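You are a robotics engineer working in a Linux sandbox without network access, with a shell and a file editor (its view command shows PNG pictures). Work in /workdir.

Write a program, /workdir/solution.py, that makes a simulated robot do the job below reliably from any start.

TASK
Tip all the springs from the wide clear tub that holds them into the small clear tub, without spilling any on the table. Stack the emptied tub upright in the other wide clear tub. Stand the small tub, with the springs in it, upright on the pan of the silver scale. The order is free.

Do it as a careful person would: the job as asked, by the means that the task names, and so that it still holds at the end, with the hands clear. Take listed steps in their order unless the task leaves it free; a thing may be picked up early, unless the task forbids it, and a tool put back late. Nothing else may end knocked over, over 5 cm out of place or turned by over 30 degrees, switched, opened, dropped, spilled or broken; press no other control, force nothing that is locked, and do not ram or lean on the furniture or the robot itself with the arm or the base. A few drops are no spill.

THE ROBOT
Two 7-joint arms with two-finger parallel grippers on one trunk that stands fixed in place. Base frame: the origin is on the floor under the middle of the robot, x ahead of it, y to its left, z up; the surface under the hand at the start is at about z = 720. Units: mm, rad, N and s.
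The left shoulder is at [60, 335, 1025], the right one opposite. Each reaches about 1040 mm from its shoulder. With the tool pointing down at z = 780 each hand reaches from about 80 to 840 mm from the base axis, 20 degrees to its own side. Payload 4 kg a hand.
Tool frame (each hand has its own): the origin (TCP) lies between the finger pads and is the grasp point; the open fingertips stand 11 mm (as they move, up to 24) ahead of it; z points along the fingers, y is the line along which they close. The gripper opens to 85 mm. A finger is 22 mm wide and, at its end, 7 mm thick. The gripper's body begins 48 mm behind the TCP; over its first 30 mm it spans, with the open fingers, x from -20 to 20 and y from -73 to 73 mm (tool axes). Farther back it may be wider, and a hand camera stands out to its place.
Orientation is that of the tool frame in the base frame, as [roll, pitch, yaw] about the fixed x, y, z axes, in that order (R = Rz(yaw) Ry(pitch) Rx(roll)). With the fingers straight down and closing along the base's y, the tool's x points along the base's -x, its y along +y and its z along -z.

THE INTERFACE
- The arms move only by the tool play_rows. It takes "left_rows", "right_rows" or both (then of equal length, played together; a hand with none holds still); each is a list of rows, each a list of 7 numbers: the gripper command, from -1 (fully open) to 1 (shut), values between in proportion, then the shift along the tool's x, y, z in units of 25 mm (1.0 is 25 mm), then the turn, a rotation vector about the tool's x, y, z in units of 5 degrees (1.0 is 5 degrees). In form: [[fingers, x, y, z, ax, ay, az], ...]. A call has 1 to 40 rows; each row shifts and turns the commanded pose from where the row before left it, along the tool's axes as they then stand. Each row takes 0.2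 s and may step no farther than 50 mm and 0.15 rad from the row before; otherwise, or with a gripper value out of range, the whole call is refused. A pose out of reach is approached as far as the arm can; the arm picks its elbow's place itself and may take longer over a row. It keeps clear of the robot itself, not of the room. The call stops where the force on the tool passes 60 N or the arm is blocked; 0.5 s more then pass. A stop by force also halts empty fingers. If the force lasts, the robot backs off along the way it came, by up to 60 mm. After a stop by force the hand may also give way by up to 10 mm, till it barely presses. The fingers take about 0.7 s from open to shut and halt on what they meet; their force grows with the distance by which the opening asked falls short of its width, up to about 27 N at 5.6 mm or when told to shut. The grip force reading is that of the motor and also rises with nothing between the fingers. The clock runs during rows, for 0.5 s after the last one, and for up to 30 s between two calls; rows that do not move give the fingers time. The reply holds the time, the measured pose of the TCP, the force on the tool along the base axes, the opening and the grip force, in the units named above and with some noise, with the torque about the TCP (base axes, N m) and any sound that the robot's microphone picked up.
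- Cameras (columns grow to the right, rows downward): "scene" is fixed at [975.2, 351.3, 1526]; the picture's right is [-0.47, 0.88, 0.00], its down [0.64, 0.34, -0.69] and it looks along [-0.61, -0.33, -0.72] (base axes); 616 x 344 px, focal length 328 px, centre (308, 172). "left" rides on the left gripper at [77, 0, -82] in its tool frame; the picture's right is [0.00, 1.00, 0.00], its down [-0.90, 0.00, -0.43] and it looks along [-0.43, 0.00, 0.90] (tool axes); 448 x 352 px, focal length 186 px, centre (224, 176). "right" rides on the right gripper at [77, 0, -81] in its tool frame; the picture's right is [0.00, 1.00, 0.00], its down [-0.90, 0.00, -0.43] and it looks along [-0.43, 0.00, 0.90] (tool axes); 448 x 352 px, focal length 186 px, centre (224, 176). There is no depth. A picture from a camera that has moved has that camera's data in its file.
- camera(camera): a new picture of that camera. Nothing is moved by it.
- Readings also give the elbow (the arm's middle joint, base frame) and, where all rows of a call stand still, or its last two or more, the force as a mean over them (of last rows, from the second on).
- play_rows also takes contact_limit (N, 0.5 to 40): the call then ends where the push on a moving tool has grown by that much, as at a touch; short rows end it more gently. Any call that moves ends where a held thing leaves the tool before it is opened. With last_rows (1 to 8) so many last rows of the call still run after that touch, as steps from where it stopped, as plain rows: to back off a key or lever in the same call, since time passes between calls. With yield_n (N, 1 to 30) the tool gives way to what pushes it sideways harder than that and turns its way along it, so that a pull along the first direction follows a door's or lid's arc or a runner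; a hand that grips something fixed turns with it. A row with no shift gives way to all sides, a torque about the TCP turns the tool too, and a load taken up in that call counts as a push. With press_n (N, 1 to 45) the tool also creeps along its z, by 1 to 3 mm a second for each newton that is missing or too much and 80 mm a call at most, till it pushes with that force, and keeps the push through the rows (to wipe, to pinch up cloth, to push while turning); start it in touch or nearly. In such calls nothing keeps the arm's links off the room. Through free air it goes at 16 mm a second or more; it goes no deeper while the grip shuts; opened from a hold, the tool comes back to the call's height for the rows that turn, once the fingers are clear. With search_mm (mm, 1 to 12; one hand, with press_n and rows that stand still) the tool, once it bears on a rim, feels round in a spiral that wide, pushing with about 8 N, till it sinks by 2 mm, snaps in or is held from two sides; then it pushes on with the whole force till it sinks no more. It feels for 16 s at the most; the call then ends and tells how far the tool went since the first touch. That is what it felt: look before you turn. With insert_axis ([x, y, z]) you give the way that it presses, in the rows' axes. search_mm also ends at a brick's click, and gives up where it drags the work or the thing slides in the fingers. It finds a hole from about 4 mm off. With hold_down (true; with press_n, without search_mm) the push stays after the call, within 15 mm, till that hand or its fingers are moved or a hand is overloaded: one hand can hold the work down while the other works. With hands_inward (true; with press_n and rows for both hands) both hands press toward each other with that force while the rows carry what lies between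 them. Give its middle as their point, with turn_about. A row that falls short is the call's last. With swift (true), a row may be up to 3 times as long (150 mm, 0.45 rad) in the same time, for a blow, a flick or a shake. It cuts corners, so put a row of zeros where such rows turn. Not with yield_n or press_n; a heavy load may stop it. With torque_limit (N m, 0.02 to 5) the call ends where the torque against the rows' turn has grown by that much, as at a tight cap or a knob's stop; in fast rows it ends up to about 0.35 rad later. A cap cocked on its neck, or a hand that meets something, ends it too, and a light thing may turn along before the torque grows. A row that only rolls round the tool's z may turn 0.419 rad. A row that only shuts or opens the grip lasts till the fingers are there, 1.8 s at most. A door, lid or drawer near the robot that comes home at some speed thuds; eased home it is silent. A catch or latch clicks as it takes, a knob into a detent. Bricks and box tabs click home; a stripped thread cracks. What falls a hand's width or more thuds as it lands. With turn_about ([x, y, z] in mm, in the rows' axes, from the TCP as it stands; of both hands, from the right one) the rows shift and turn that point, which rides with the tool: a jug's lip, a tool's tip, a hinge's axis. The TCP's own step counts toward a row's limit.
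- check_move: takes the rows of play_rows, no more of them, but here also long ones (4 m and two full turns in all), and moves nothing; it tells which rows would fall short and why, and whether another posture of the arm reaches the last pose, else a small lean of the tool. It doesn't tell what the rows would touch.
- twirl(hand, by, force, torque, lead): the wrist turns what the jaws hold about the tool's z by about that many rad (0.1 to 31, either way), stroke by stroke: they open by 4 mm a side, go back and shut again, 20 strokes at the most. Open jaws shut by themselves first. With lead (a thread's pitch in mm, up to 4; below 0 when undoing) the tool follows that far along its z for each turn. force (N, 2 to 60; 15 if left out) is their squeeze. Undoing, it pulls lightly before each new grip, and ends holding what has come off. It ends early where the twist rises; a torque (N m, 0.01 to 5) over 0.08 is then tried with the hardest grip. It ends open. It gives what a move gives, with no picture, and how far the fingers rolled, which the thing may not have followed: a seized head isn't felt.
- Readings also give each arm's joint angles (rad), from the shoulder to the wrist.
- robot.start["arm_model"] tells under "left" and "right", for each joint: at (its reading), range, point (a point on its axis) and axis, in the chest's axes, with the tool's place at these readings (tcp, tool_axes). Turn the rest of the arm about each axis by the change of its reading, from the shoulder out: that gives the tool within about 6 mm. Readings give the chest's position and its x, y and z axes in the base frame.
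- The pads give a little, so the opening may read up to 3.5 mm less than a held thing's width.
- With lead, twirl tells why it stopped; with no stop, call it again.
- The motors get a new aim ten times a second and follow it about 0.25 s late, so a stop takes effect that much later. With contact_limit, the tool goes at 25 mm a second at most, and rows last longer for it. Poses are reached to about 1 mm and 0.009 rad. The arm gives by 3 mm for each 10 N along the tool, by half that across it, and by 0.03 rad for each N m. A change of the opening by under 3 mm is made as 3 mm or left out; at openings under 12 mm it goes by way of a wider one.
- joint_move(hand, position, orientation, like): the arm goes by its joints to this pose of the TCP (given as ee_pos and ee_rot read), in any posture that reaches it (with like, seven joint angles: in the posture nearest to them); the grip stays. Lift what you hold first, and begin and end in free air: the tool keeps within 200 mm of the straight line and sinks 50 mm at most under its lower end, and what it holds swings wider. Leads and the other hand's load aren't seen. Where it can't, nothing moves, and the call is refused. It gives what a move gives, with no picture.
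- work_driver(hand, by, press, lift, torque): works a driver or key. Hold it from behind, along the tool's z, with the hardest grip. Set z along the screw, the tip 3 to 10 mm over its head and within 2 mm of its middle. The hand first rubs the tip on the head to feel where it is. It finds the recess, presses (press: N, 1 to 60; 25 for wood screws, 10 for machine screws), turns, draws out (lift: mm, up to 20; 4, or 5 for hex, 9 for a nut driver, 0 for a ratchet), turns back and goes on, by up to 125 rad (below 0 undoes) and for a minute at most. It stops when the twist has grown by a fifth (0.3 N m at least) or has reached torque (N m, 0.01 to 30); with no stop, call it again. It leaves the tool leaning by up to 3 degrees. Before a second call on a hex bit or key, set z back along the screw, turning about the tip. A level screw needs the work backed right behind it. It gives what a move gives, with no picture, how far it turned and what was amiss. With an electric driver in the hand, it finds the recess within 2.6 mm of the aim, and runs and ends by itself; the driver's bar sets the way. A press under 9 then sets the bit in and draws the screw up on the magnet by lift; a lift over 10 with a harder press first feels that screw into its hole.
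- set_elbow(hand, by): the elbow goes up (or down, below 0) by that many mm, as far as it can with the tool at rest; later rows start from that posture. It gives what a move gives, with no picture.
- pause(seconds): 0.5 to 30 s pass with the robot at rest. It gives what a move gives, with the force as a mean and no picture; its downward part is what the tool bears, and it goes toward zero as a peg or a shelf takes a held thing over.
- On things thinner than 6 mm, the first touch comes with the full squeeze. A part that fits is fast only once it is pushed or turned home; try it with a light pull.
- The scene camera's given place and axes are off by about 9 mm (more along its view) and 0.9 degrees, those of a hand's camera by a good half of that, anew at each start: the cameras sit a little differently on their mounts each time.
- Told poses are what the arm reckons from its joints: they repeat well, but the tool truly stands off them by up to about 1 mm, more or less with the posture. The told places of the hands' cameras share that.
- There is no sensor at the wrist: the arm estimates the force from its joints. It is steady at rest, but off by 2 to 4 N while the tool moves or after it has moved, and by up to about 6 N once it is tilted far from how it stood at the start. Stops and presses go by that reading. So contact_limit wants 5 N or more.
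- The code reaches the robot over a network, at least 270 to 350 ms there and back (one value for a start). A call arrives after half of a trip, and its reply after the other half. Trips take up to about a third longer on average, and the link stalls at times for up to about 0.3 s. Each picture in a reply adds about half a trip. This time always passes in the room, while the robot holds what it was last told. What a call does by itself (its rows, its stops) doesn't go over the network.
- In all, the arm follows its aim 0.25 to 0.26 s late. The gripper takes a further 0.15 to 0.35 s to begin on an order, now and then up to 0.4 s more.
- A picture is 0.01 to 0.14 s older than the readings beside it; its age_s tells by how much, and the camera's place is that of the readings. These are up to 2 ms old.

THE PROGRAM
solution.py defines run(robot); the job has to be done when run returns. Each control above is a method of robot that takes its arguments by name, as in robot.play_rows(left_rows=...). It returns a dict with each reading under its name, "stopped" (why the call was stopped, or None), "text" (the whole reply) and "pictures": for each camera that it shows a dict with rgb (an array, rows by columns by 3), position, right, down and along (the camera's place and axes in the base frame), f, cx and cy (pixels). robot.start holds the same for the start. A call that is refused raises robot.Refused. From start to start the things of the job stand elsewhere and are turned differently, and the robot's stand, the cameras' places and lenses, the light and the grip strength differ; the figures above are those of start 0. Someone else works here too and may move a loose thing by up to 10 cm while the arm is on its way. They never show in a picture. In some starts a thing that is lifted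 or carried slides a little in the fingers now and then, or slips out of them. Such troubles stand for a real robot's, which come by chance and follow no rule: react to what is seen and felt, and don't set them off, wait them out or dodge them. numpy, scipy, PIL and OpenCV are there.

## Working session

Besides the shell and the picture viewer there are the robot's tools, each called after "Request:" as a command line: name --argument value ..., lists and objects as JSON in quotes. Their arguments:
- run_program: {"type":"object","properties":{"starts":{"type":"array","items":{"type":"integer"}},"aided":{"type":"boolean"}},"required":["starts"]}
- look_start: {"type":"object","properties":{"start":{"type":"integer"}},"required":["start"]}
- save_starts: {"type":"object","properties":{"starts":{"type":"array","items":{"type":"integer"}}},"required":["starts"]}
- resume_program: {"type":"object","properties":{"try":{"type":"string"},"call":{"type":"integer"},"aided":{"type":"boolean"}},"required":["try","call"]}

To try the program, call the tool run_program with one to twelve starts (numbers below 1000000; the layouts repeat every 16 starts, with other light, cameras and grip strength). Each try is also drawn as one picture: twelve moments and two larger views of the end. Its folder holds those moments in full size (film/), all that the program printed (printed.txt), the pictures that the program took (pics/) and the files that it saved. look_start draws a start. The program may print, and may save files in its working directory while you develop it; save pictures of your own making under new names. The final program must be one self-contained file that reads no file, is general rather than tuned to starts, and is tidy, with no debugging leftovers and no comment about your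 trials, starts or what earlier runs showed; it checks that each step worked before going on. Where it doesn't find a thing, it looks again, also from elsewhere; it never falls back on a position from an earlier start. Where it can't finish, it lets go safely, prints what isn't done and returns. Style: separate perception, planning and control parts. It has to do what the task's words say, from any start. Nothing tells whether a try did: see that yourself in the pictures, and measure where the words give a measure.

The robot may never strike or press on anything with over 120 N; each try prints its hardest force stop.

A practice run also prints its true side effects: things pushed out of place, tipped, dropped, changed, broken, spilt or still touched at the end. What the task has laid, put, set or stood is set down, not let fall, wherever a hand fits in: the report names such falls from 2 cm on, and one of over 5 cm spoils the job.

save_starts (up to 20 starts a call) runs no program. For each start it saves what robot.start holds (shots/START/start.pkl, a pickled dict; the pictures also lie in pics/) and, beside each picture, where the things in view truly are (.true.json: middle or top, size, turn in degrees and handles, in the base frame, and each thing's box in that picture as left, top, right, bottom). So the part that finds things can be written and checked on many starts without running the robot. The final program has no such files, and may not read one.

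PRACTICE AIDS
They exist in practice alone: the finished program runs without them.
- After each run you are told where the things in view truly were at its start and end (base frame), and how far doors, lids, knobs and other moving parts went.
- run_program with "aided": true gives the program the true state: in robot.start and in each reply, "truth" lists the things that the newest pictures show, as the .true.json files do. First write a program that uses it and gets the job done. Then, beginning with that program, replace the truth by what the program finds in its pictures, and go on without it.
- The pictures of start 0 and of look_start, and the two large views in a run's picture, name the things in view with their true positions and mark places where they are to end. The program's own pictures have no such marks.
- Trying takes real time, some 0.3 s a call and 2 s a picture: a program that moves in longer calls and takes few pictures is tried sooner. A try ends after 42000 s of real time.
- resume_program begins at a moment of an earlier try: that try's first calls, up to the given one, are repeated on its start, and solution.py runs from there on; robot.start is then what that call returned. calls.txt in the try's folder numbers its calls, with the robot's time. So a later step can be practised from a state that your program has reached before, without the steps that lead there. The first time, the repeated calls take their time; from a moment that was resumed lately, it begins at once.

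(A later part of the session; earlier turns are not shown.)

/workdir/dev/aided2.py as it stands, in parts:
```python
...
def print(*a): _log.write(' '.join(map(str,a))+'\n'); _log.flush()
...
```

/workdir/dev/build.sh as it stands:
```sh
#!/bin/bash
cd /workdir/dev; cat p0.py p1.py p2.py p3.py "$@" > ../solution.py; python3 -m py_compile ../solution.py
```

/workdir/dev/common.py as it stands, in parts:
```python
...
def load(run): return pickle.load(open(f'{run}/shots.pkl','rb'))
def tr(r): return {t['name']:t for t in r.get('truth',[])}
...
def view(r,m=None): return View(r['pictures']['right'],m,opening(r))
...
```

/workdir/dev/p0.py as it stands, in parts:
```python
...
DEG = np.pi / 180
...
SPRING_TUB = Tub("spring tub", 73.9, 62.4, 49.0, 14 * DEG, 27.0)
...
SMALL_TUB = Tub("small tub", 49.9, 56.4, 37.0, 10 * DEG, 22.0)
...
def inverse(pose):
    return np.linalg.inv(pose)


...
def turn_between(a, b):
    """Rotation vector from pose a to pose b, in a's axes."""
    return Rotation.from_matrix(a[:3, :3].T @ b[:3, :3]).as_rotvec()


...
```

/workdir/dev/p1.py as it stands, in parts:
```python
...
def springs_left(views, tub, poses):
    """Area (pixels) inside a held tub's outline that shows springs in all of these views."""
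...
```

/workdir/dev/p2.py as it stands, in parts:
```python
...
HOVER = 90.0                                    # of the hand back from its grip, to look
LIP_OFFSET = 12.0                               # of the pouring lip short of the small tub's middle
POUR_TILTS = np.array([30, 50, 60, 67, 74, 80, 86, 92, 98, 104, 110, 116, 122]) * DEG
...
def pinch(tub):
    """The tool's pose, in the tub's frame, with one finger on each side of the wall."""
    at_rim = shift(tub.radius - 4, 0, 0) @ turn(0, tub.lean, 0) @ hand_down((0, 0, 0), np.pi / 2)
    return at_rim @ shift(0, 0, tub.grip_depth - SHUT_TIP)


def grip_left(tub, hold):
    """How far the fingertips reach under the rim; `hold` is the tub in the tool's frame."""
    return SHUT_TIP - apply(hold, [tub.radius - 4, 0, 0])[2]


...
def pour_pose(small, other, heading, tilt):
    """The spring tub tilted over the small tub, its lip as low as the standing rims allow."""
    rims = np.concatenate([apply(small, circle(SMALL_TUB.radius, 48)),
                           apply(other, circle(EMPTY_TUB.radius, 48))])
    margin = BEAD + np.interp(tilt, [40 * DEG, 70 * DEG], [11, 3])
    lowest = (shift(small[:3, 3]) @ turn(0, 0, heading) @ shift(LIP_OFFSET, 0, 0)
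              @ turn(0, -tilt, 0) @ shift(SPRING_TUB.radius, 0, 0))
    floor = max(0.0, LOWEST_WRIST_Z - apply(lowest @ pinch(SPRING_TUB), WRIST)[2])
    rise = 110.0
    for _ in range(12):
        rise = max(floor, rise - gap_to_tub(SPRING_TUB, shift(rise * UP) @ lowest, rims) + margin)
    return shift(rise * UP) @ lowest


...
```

Request:
run_program --starts '[0,5]' --aided true

```text
start 0: the program ran to its end; ended at 170 s after 87 calls; force stops 0; side effects: none; picture: runs/007_start0/film.png
truly, at the start (base frame, mm): clear spring tub middle [258.0, 248.0, 751.0], turned 78.0 degrees; small packing tub middle [380.0, -87.0, 748.0], turned -180.0 degrees; empty clear tub middle [580.0, -167.0, 751.0], turned -41.0 degrees; small scale pan top [690.0, 52.0, 738.0], turned -180.0 degrees; cord lock barrel middle [401.0, 197.0, 725.0], turned 165.0 degrees; cord lock barrel middle [444.0, 239.0, 725.0], turned -123.0 degrees; cord lock barrel middle [463.0, 254.0, 725.0], turned -46.0 degrees; cord lock barrel middle [483.0, 253.0, 725.0], turned 14.0 degrees; cord lock barrel middle [495.0, 287.0, 731.0], turned 115.0 degrees; cord lock barrel middle [363.0, 2.0, 725.0], turned -85.0 degrees; cord lock barrel middle [502.0, 326.0, 750.0], turned 127.0 degrees; cord lock barrel middle [475.0, 286.0, 725.0], turned -37.0 degrees; cord lock barrel middle [465.0, 294.0, 725.0], turned -26.0 degrees; cord lock barrel middle [514.0, 304.0, 737.0], turned -25.0 degrees; cord lock barrel middle [521.0, 329.0, 752.0], turned -160.0 degrees; cord lock barrel middle [290.0, 70.0, 725.0], turned -180.0 degrees
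truly, at the end (base frame, mm): clear spring tub middle [582.0, -167.0, 775.0], turned 23.0 degrees; small packing tub middle [691.0, 51.0, 766.0], turned 173.0 degrees; empty clear tub middle [582.0, -166.0, 751.0], turned -44.0 degrees; small scale pan top [690.0, 52.0, 738.0], turned -180.0 degrees; small scale middle [690.0, 70.0, 729.0], turned -180.0 degrees; cord lock plunger middle [544.0, 35.0, 723.0], turned 155.0 degrees; small scale tare button middle [635.0, 156.0, 739.0], slid to -0.0 (shut 0.0, open 2.0); cord lock plunger middle [544.0, 84.0, 723.0], turned -132.0 degrees; cord lock plunger middle [498.0, 37.0, 723.0], turned -136.0 degrees; cord lock plunger middle [503.0, 76.0, 723.0], turned -8.0 degrees; cord lock plunger middle [501.0, 111.0, 723.0], turned -67.0 degrees; cord lock plunger middle [488.0, 92.0, 723.0], turned 8.0 degrees; cord lock plunger middle [453.0, 50.0, 723.0], turned 111.0 degrees; cord lock plunger middle [469.0, 110.0, 723.0], turned -127.0 degrees; cord lock barrel middle [599.0, 288.0, 735.0], turned 15.0 degrees; cord lock barrel middle [583.0, 286.0, 725.0], turned -163.0 degrees
truly, parts that move: cord lock button slides from 0 (shut) to 5 (open) mm: -0 at the start, -0 to -0 on the way, -0 at the end; small scale tare button slides from 0 (shut) to 2 (open) mm: -0 at the start, -0 to -0 on the way, -0 at the end
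Done.

start 5: the program ran to its end; ended at 183 s after 87 calls; force stops 0; side effects: none; picture: runs/007_start5/film.png
truly, at the start (base frame, mm): clear spring tub middle [310.0, 106.0, 751.0], turned -73.0 degrees; small packing tub middle [430.0, -187.0, 748.0], turned -180.0 degrees; empty clear tub middle [578.0, -298.0, 751.0], turned 175.0 degrees; small scale pan top [740.0, -48.0, 738.0], turned 180.0 degrees; finished cord lock middle [510.0, -425.0, 725.0], turned -70.0 degrees; finished cord lock middle [388.0, -375.0, 729.0], turned 77.0 degrees; finished cord lock middle [565.0, -400.0, 725.0], turned 25.0 degrees; red parts tray middle [340.0, -490.0, 737.0], turned 177.0 degrees; finished cord lock middle [388.0, -335.0, 729.0], turned 108.0 degrees; finished cord lock middle [345.0, -375.0, 729.0], turned 107.0 degrees; green parts tray middle [345.0, -355.0, 737.0], turned -178.0 degrees; finished cord lock middle [622.0, -435.0, 725.0], turned 70.0 degrees; half-moulded barrel middle [302.0, -502.0, 729.0], turned -50.0 degrees; finished cord lock middle [345.0, -335.0, 729.0], turned 62.0 degrees; finished cord lock middle [302.0, -375.0, 729.0], turned -107.0 degrees; cord lock barrel middle [451.0, 97.0, 725.0], turned 165.0 degrees
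truly, at the end (base frame, mm): clear spring tub middle [579.0, -298.0, 778.0], turned -130.0 degrees; small packing tub middle [738.0, -48.0, 766.0], turned -180.0 degrees; empty clear tub middle [579.0, -298.0, 751.0], turned 175.0 degrees; small scale pan top [740.0, -48.0, 738.0], turned -180.0 degrees; small scale middle [740.0, -30.0, 729.0], turned -180.0 degrees; small scale tare button middle [685.0, 56.0, 739.0], slid to -0.0 (shut 0.0, open 2.0); cord lock plunger middle [594.0, -65.0, 723.0], turned 155.0 degrees; cord lock plunger middle [594.0, -16.0, 723.0], turned -132.0 degrees; cord lock plunger middle [553.0, -24.0, 723.0], turned -8.0 degrees; cord lock plunger middle [548.0, -63.0, 723.0], turned -136.0 degrees; cord lock plunger middle [551.0, 11.0, 723.0], turned -67.0 degrees; cord lock plunger middle [538.0, -8.0, 723.0], turned 8.0 degrees; cord lock plunger middle [503.0, -50.0, 723.0], turned 111.0 degrees; cord lock plunger middle [519.0, 10.0, 723.0], turned -127.0 degrees; cord lock plunger middle [509.0, 112.0, 724.0], turned 152.0 degrees; cord lock plunger middle [479.0, 86.0, 723.0], turned -40.0 degrees
truly, parts that move: small scale tare button slides from 0 (shut) to 2 (open) mm: -0 at the start, -0 to -0 on the way, -0 at the end; cord lock button slides from 0 (shut) to 5 (open) mm: -0 at the start, -0 to -0 on the way, -0 at the end
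Done.
```

View /workdir/runs/007_start0/film.png

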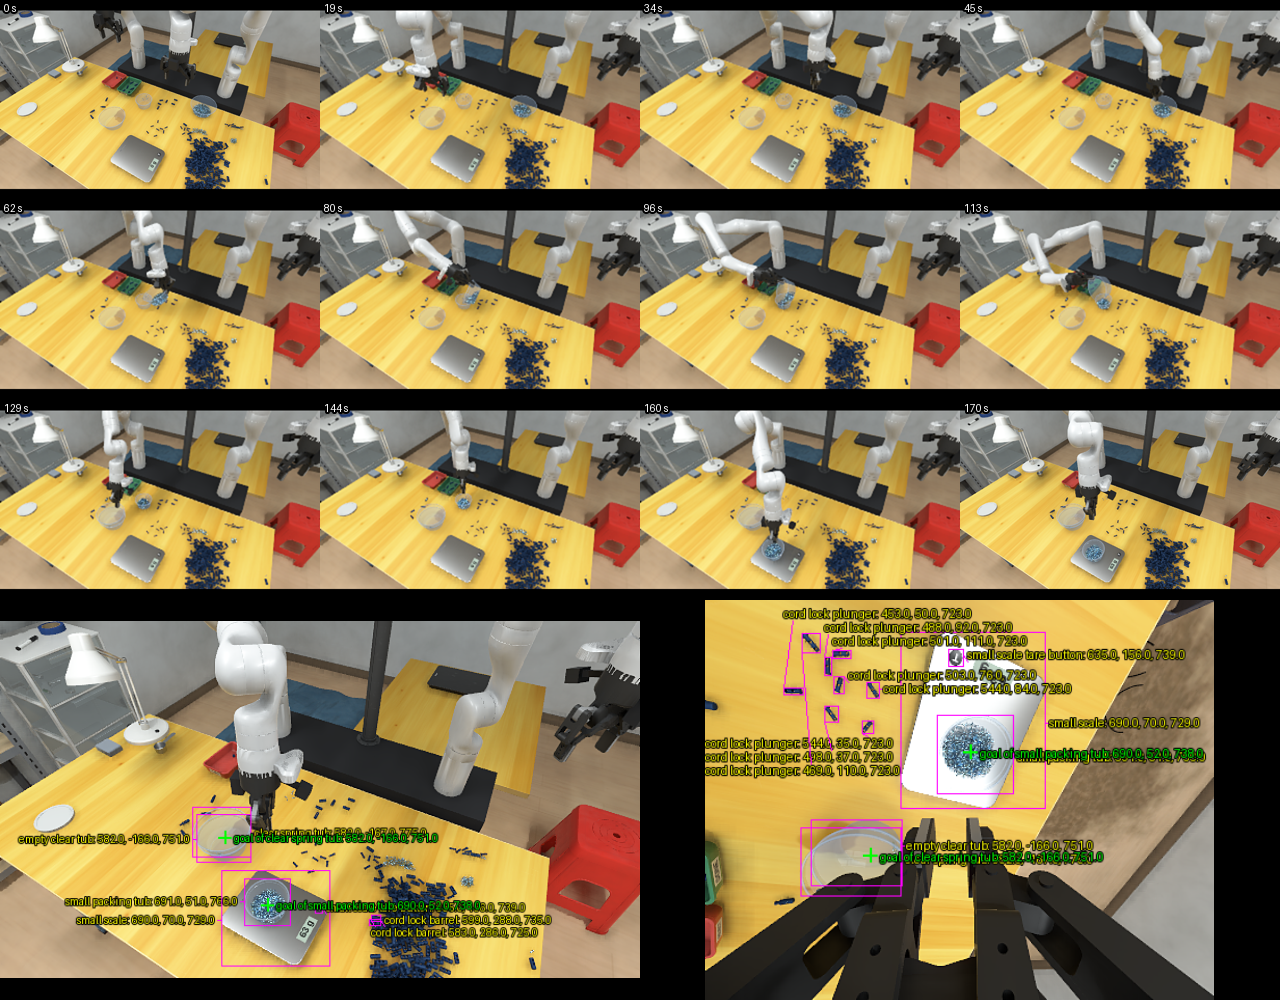

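```bash
cd /workdir; cut -c1-230 runs/007_start0/log.txt
```

```text
1  t 3.6 [329.9, 520.3, 1149.5] F [-0.7, 0.9, -0.9] o 85.2 q [-0.8, 0.0, -0.2, 1.5, 0.0, 1.6, 3.0]
2 survey t 4.8 [397.0, -233.2, 1139.3] F [-0.1, 0.7, 0.5] o 85.2 q [-0.7, 0.4, -1.5, 1.4, 0.4, 1.7, 2.5]
3 survey t 8.2 [367.1, 0.0, 1068.1] F [-0.9, -0.1, -0.9] o 85.2 q [0.2, 0.6, -1.1, 1.3, 0.5, 1.5, 1.9]
4 survey t 9.2 [367.2, 0.0, 1068.1] F [-0.8, -0.1, -0.8] o 85.2 q [0.2, 0.6, -1.1, 1.3, 0.5, 1.5, 1.9]
5 SNAP 0 survey clear s[258, 248, 751]/0 small p[380, -87, 748]/0 empty c[580, -167, 751]/0
   belief 
6 survey t 12.8 [636.3, -133.7, 988.0] F [0.7, 0.2, 0.5] o 85.2 q [0.0, 0.9, -0.9, 0.9, 0.7, 1.6, 2.3]
7 SNAP 1 survey clear s[258, 248, 751]/0 small p[380, -87, 748]/0 empty c[580, -167, 751]/0
   belief 
8 survey t 19.0 [583.8, -93.5, 1008.4] F [1.6, 1.6, -0.7] o 85.2 q [0.3, 0.7, -0.4, 1.0, 0.2, 1.5, -0.4]
9 SNAP 2 survey clear s[258, 248, 751]/0 small p[380, -87, 748]/0 empty c[580, -167, 751]/0
   belief 
10 survey t 23.0 [609.7, -17.0, 978.0] F [0.7, -0.1, -0.4] o 85.2 q [0.3, 0.9, -0.6, 0.7, 0.5, 1.6, 0.8]
11 SNAP 3 survey clear s[258, 248, 751]/0 small p[380, -87, 748]/0 empty c[580, -167, 751]/0
   belief 
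12 survey t 26.6 [379.4, 100.4, 978.4] F [0.2, 2.2, -1.6] o 85.2 q [0.5, 0.7, -0.8, 1.2, 0.5, 1.4, 1.0]
13 SNAP 4 survey clear s[258, 248, 751]/0 small p[380, -87, 748]/0 empty c[580, -167, 751]/0
   belief oth[581, -168, 783]/0 spr[259, 248, 783]/0 sma[382, -87, 776]/0
14 pour.pick t 33.8 [379.3, 100.6, 978.4] F [0.2, 2.2, -1.5] o 25.9 q [0.5, 0.7, -0.8, 1.2, 0.5, 1.4, 1.0]
15 check_move pour.pick every row is in reach
16 pour.pick t 36.6 [214.3, 168.1, 866.8] F [1.2, 1.0, -0.5] o 25.9 q [0.8, 0.7, -0.8, 1.8, 0.8, 0.8, 0.7]
17 SNAP 5 pour.pick clear s[258, 248, 751]/0 small p[380, -87, 748]/0 empty c[580, -167, 751]/0
   belief oth[581, -168, 783]/0 spr[258, 248, 783]/0 sma[382, -87, 776]/0
18 pour.pick t 39.1 [219.9, 178.7, 817.1] F [0.9, 2.2, -2.0] o 25.9 q [0.9, 0.8, -0.7, 1.8, 0.9, 0.7, 0.6]
19 SNAP 6 pour.pick clear s[258, 248, 751]/0 small p[380, -87, 748]/0 empty c[580, -167, 751]/0
   belief oth[581, -168, 783]/0 spr[258, 248, 783]/0 sma[382, -87, 776]/0
20 pour.pick t 42.4 [224.7, 186.4, 779.7] F [-0.6, 0.1, -0.6] o 25.9 q [0.9, 0.8, -0.6, 1.8, 1.0, 0.6, 0.5]
21 SNAP 7 pour.pick clear s[258, 248, 751]/0 small p[380, -87, 748]/0 empty c[580, -167, 751]/0
   belief oth[581, -168, 783]/0 sma[382, -87, 776]/0 held mid[258, 248, 752]/0 depth 27.2 swing [0.0, 0.0, 0.0]
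22 pour.pick t 44.7 [224.8, 187.1, 781.1] F [-0.5, 1.1, 1.3] o 5.5 q [0.9, 0.8, -0.6, 1.8, 1.0, 0.6, 0.5]
23 SNAP 8 pour.pick.check_hold clear s[259, 248, 752]/1 small p[380, -87, 748]/0 empty c[580, -167, 751]/0
   belief oth[581, -168, 783]/0 sma[382, -87, 776]/0 held mid[259, 247, 752]/1 depth 28.8 swing [-0.2, -1.5, -0.9]
24 pour.pick t 47.3 [224.3, 186.6, 800.1] F [-0.9, 1.7, -1.7] o 5.5 q [0.9, 0.8, -0.6, 1.7, 0.9, 0.7, 0.6]
25 SNAP 9 pour.pick.check_hold clear s[258, 246, 768]/3 small p[380, -87, 748]/0 empty c[580, -167, 751]/0
   belief oth[581, -168, 783]/0 sma[382, -87, 776]/0 held mid[259, 246, 770]/3 depth 28.8 swing [-0.8, -2.7, -1.5]
26 check_move pour every row is in reach
27 pour t 55.4 [345.2, 128.6, 847.4] F [0.7, -0.2, -1.3] o 5.5 q [1.1, 0.9, -0.1, 1.1, 0.3, 1.4, -1.0]
28 SNAP 10 pour.check_hold clear s[356, 59, 818]/0 small p[380, -87, 748]/0 empty c[580, -167, 751]/0
   belief oth[581, -168, 783]/0 sma[382, -86, 776]/0 held mid[357, 61, 820]/1 depth 27.8 swing [-1.5, -2.5, -1.5]
29 pour t 58.0 [355.9, 65.2, 847.7] F [1.4, 1.3, -0.7] o 5.5 q [1.0, 0.8, -0.1, 1.4, 0.3, 1.2, -1.0]
30 pour.tip t 62.1 [358.5, 48.6, 892.5] F [-0.2, 1.3, -1.5] o 5.5 q [0.5, 0.5, -0.4, 1.8, -0.0, 0.7, -0.6]
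31 SNAP 11 pour.check_hold clear s[366, 2, 833]/30 small p[380, -87, 748]/0 empty c[580, -167, 751]/0
   belief oth[581, -168, 783]/0 sma[381, -87, 776]/0 held mid[366, 4, 835]/30 depth 28.2 swing [-1.3, -2.8, -1.7]
32 pour.tip t 65.8 [363.6, 16.9, 908.1] F [-0.5, 1.1, -2.7] o 5.5 q [-0.0, 0.6, -0.8, 2.0, -0.3, 0.5, -0.1]
33 SNAP 12 pour.check_hold clear s[367, -6, 836]/50 small p[380, -87, 748]/0 empty c[580, -167, 751]/0
   belief oth[581, -168, 783]/0 sma[381, -88, 776]/0 held mid[368, -5, 838]/50 depth 28.1 swing [-1.1, -2.7, -1.4]
34 pour.tip t 71.4 [366.7, -3.1, 912.4] F [-0.9, 0.8, -1.8] o 5.5 q [-0.3, 0.7, -1.0, 2.1, -0.4, 0.4, 0.1]
35 SNAP 13 pour.check_hold clear s[368, -13, 837]/60 small p[380, -87, 748]/0 empty c[580, -167, 751]/0
   belief oth[581, -168, 783]/0 sma[381, -89, 776]/0 held mid[368, -13, 839]/60 depth 28.0 swing [-1.1, -2.7, -1.5]
36 pour.tip t 75.9 [369.5, -19.2, 914.5] F [-1.2, 1.6, -2.7] o 5.5 q [-0.5, 0.8, -1.1, 2.1, -0.4, 0.4, 0.3]
37 SNAP 14 pour.check_hold clear s[369, -20, 838]/67 small p[380, -87, 748]/0 empty c[580, -167, 751]/0
   belief oth[581, -168, 783]/0 sma[381, -89, 776]/0 held mid[370, -20, 840]/67 depth 27.9 swing [-1.1, -2.7, -1.6]
38 pour.tip t 80.3 [373.3, -35.6, 914.6] F [-1.6, 0.3, -3.9] o 5.5 q [-0.6, 1.0, -1.1, 2.1, -0.4, 0.4, 0.4]
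39 SNAP 15 pour.check_hold clear s[371, -28, 839]/74 small p[380, -88, 748]/0 empty c[580, -167, 751]/0
   belief oth[581, -168, 783]/0 sma[382, -90, 776]/0 held mid[371, -27, 841]/74 depth 27.7 swing [-1.0, -2.5, -1.5]
40 pour.tip t 84.2 [376.2, -50.6, 915.3] F [-2.1, 0.4, -5.2] o 5.5 q [-0.7, 1.1, -1.2, 2.1, -0.4, 0.4, 0.4]
41 SNAP 16 pour.check_hold clear s[373, -35, 841]/80 small p[381, -89, 748]/0 empty c[580, -167, 751]/0
   belief oth[581, -168, 783]/0 sma[382, -91, 776]/0 held mid[372, -35, 844]/80 depth 28.0 swing [-1.0, -2.7, -1.5]
42 pour.tip t 88.3 [379.8, -66.0, 917.4] F [-1.8, 1.8, -4.8] o 5.5 q [-0.8, 1.2, -1.2, 2.1, -0.3, 0.5, 0.5]
43 SNAP 17 pour.check_hold clear s[375, -43, 845]/86 small p[381, -89, 748]/0 empty c[580, -167, 751]/0
   belief oth[581, -168, 783]/0 sma[382, -91, 776]/0 held mid[374, -43, 847]/86 depth 28.0 swing [-1.0, -2.7, -1.7]
44 pour.tip t 92.5 [382.1, -80.9, 917.5] F [-0.8, 0.1, -6.0] o 5.5 q [-0.8, 1.3, -1.2, 2.1, -0.3, 0.6, 0.5]
45 SNAP 18 pour.check_hold clear s[376, -50, 848]/92 small p[381, -89, 748]/0 empty c[580, -167, 751]/0
   belief oth[581, -168, 783]/0 sma[383, -92, 776]/0 held mid[376, -51, 851]/92 depth 28.2 swing [-0.9, -2.9, -1.6]
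46 pour.tip t 96.5 [385.3, -95.9, 917.1] F [-2.9, 0.4, -3.4] o 5.5 q [-0.9, 1.4, -1.1, 2.0, -0.3, 0.7, 0.6]
47 SNAP 19 pour.check_hold clear s[378, -58, 851]/98 small p[381, -89, 748]/0 empty c[580, -167, 751]/0
   belief oth[581, -168, 783]/0 sma[383, -92, 776]/0 held mid[377, -59, 853]/98 depth 28.4 swing [-0.8, -3.0, -1.5]
48 pour.tip t 100.7 [388.0, -109.1, 914.6] F [-2.2, 1.3, -5.1] o 5.5 q [-0.9, 1.5, -1.1, 2.0, -0.3, 0.7, 0.6]
49 SNAP 20 pour.check_hold clear s[380, -66, 853]/104 small p[381, -89, 748]/0 empty c[580, -167, 751]/0
   belief oth[581, -168, 783]/0 sma[383, -92, 776]/0 held mid[378, -67, 855]/104 depth 27.9 swing [-0.8, -2.7, -1.6]
50 pour.tip t 104.6 [389.7, -124.2, 909.4] F [-2.1, 2.3, -5.6] o 5.5 q [-1.0, 1.6, -1.1, 1.9, -0.3, 0.8, 0.7]
51 SNAP 21 pour.check_hold clear s[381, -74, 853]/110 small p[381, -89, 748]/0 empty c[580, -167, 751]/0
   belief oth[581, -168, 783]/0 sma[383, -93, 775]/0 held mid[380, -75, 856]/110 depth 27.2 swing [-0.9, -2.4, -1.8]
52 pour.tip t 108.7 [392.6, -139.1, 903.2] F [-1.4, 1.8, -6.5] o 5.5 q [-1.0, 1.7, -1.1, 1.9, -0.3, 0.9, 0.7]
53 SNAP 22 pour.check_hold clear s[383, -83, 853]/117 small p[381, -89, 748]/0 empty c[580, -167, 751]/0
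   belief oth[581, -168, 783]/0 sma[382, -92, 775]/0 held mid[381, -85, 855]/116 depth 27.1 swing [-0.8, -2.4, -1.7]
54 pour.tip t 112.9 [395.3, -152.2, 918.8] F [-1.8, 2.6, -6.3] o 5.5 q [-1.0, 1.8, -1.1, 1.8, -0.3, 1.0, 0.7]
55 SNAP 23 pour.check_hold clear s[384, -91, 874]/122 small p[381, -89, 748]/0 empty c[580, -167, 751]/0
   belief oth[581, -168, 783]/0 sma[382, -92, 775]/0 held mid[383, -93, 877]/122 depth 27.9 swing [-0.8, -2.9, -1.6]
56 pour.tip t 121.5 [358.8, 60.9, 846.0] F [0.6, 1.5, 0.3] o 5.5 q [1.0, 0.8, -0.1, 1.4, 0.3, 1.2, -1.0]
57 check_move stack.bring_over every row is in reach
58 stack.bring_over t 126.6 [514.1, -177.4, 857.8] F [2.0, 0.8, -1.0] o 5.5 q [0.0, 0.5, -0.5, 2.0, 0.7, 0.5, 0.7]
59 SNAP 24 stack.check_hold clear s[584, -167, 829]/0 small p[381, -89, 748]/0 empty c[580, -167, 751]/0
   belief oth[580, -167, 783]/0 sma[382, -92, 775]/0 held mid[582, -168, 833]/1 depth 26.8 swing [-0.9, -2.1, -1.7]
60 stack.set_down t 129.2 [512.7, -175.3, 816.8] F [0.6, 1.4, -0.4] o 5.5 q [0.1, 0.6, -0.4, 2.0, 0.8, 0.4, 0.6]
61 SNAP 25 stack.set_down.check_hold clear s[582, -166, 788]/0 small p[381, -89, 748]/0 empty c[580, -167, 751]/0
   belief oth[580, -167, 783]/0 sma[382, -92, 775]/0 held mid[580, -167, 791]/0 depth 26.6 swing [-0.9, -2.2, -1.6]
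62 stack.set_down t 132.1 [512.5, -175.2, 806.2] F [0.1, 0.3, 0.2] o 5.5 q [0.1, 0.6, -0.3, 2.0, 0.8, 0.4, 0.6] stopped in row 8 (right hand): the force on the tool changed by as much as was asked; the commanded pose now lies on t
63 stack.set_down.let_go t 133.7 [512.8, -176.0, 806.7] F [0.0, 0.7, 0.5] o 18.0 q [0.1, 0.6, -0.3, 2.0, 0.8, 0.4, 0.6]
64 stack.set_down.let_go t 136.6 [488.1, -178.3, 892.8] F [0.2, 0.7, -1.9] o 18.0 q [-0.0, 0.4, -0.6, 2.0, 0.6, 0.6, 0.8]
65 SNAP 26 stack clear s[582, -167, 775]/2 small p[381, -89, 748]/0 empty c[582, -166, 751]/0
   belief oth[583, -166, 783]/0 sma[382, -92, 775]/0 spr[582, -166, 807]/3
66 weigh.pick t 138.5 [488.1, -178.3, 892.3] F [0.2, 0.7, -1.8] o 25.9 q [-0.0, 0.4, -0.6, 2.0, 0.6, 0.6, 0.8]
67 check_move weigh.pick every row is in reach
68 weigh.pick t 141.2 [326.9, -121.1, 865.5] F [0.6, 0.7, 0.1] o 25.9 q [0.2, 0.3, -0.7, 2.3, 0.6, 0.5, 0.8]
69 SNAP 27 weigh.pick clear s[582, -167, 775]/2 small p[381, -89, 748]/0 empty c[582, -166, 751]/0
   belief oth[583, -166, 783]/0 sma[382, -89, 775]/0 spr[582, -166, 807]/3
70 weigh.pick t 143.8 [335.1, -113.2, 810.7] F [0.5, 0.5, -0.6] o 25.9 q [0.4, 0.5, -0.4, 2.3, 0.8, 0.3, 0.5]
71 SNAP 28 weigh.pick clear s[582, -167, 775]/2 small p[381, -89, 748]/0 empty c[582, -166, 751]/0
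   belief oth[583, -166, 783]/0 sma[381, -89, 776]/0 spr[582, -166, 807]/3
72 weigh.pick t 147.0 [340.3, -110.0, 777.4] F [0.6, -0.2, -1.2] o 25.9 q [0.5, 0.6, -0.2, 2.3, 1.0, 0.2, 0.4]
73 SNAP 29 weigh.pick clear s[582, -167, 775]/2 small p[381, -89, 748]/0 empty c[582, -166, 751]/0
   belief oth[583, -166, 783]/0 spr[582, -166, 807]/3 held mid[381, -89, 748]/0 depth 22.4 swing [-0.0, 0.0, -0.0]
74 weigh.pick t 149.3 [340.4, -110.2, 777.6] F [0.7, -0.2, -1.3] o 4.8 q [0.5, 0.6, -0.2, 2.3, 1.0, 0.2, 0.4]
75 SNAP 30 weigh.pick.check_hold clear s[582, -167, 775]/2 small p[381, -88, 748]/0 empty c[582, -166, 751]/0
   belief oth[583, -166, 783]/0 spr[582, -166, 807]/3 held mid[380, -88, 749]/0 depth 23.7 swing [-0.6, -0.3, 1.5]
76 weigh.pick t 151.8 [340.9, -110.6, 797.7] F [0.9, 0.9, -1.8] o 4.8 q [0.4, 0.5, -0.4, 2.3, 0.9, 0.3, 0.5]
77 SNAP 31 weigh.pick.check_hold clear s[582, -167, 775]/2 small p[382, -89, 767]/0 empty c[582, -166, 751]/0
   belief oth[583, -166, 783]/0 spr[582, -166, 807]/3 held mid[380, -88, 769]/1 depth 24.2 swing [-0.2, -0.7, 1.6]
78 check_move weigh.bring_over every row is in reach
79 weigh.bring_over t 158.0 [647.2, 34.2, 817.3] F [-0.4, 0.6, -1.7] o 4.8 q [0.4, 1.1, -0.5, 1.0, 0.6, 1.0, 1.0]
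80 SNAP 32 weigh.check_hold clear s[582, -167, 775]/2 small p[691, 51, 788]/1 empty c[582, -166, 751]/0
   belief oth[583, -166, 783]/0 spr[582, -166, 807]/3 held mid[689, 51, 790]/0 depth 23.8 swing [-0.5, -0.5, 1.5]
81 weigh.set_down t 159.7 [647.4, 33.9, 810.3] F [0.6, 1.5, -0.3] o 4.8 q [0.4, 1.1, -0.5, 1.0, 0.6, 1.0, 1.0]
82 SNAP 33 weigh.set_down.check_hold clear s[582, -167, 775]/2 small p[691, 51, 780]/0 empty c[582, -166, 751]/0
   belief oth[583, -166, 783]/0 spr[582, -166, 807]/3 held mid[689, 51, 782]/0 depth 23.7 swing [-0.5, -0.5, 1.5]
83 weigh.set_down t 162.7 [647.7, 34.4, 795.8] F [0.6, 0.8, 2.1] o 4.8 q [0.4, 1.1, -0.5, 1.0, 0.6, 1.0, 1.0]
84 weigh.set_down.let_go t 164.3 [647.3, 33.8, 794.8] F [1.4, 0.8, -0.5] o 18.0 q [0.4, 1.1, -0.5, 1.0, 0.6, 1.0, 1.0]
85 weigh.set_down.let_go t 167.1 [631.4, 29.6, 884.0] F [0.2, 1.6, -0.2] o 18.0 q [0.3, 1.0, -0.6, 1.0, 0.6, 1.1, 1.0]
86 SNAP 34 weigh clear s[582, -167, 775]/2 small p[691, 51, 766]/0 empty c[582, -166, 751]/0
   belief oth[583, -166, 783]/0 spr[582, -166, 807]/3 sma[692, 51, 795]/1
87  t 169.6 [631.7, 29.5, 980.0] F [-1.1, 0.4, -0.6] o 18.0 q [0.4, 0.9, -0.6, 0.8, 0.5, 1.4, 1.1]
   belief oth[583, -166, 783]/0 spr[582, -166, 807]/3 sma[692, 51, 795]/1 pan [689.25  51.   738.  ]
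```

```bash
cd /workdir; sed -i 's/\[40 \* DEG, 70 \* DEG\], \[11, 3\]/[40 * DEG, 70 * DEG], [12, 6]/' dev/p2.py; dev/build.sh rec.py
cat > dev/summ.py <<'E'
import sys,re,os
exec(open('/workdir/dev/common.py').read())
for run in sys.argv[1:]:
    S=load(run); out=[os.path.basename(run)]
    log=open(run+'/log.txt').read()
    pr=open(run+'/printed.txt').read().strip().replace('\n',' | ')
    pour=[r for r in S if r['label']=='pour.check_hold']
    def c(r,n): 
        t=tr(r).get(n); return None if t is None else np.array(t['centre'])
    def moved(rs,n):
        p=[c(r,n) for r in rs if c(r,n) is not None]
        return max(np.linalg.norm(q-p[0]) for q in p) if p else -1
    out.append(f"nudge small {moved(pour,'small packing tub'):.0f} other {moved(S,'empty clear tub'):.0f}")
    for name,tub in (('spring tub',SPRING_TUB),('small tub',SMALL_TUB)):
        h=[r['hold'] for r in S if r['held']==name]
        if h: out.append(f"{name[:3]} depth {min(grip_left(tub,x) for x in h):.0f} swing {max(np.linalg.norm(turn_between(inverse(pinch(tub)),x)[:2]) for x in h)/DEG:.0f}")
    left=[]
    for a,b in zip(pour[-5:],pour[-4:]):
        vs=[view(r,r['mount']) for r in (a,b)]
        left.append(int(springs_left(vs,SPRING_TUB,[v.told@r['c2t']@r['hold'] for v,r in zip(vs,(a,b))])))
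    out.append(f"left {left}")
    out.append('stops '+','.join(l.split()[1] for l in log.split('\n') if 'stopped' in l or 'REFUSED' in l))
    out.append('unreach %d'%sum('check_move' in l and 'every row' not in l for l in log.split('\n')))
    out.append(pr[:400])
    print('; '.join(out))
E
python3 dev/summ.py runs/007*
```

```text
007_start0; nudge small 2 other 2; spr depth 27 swing 3; sma depth 22 swing 1; left [6689, 49, 20, 16]; stops stack.set_down; unreach 0; Done.
007_start5; nudge small 0 other 1; spr depth 26 swing 2; sma depth 22 swing 1; left [1822, 1454, 4, 4]; stops stack.set_down; unreach 0; Done.
```

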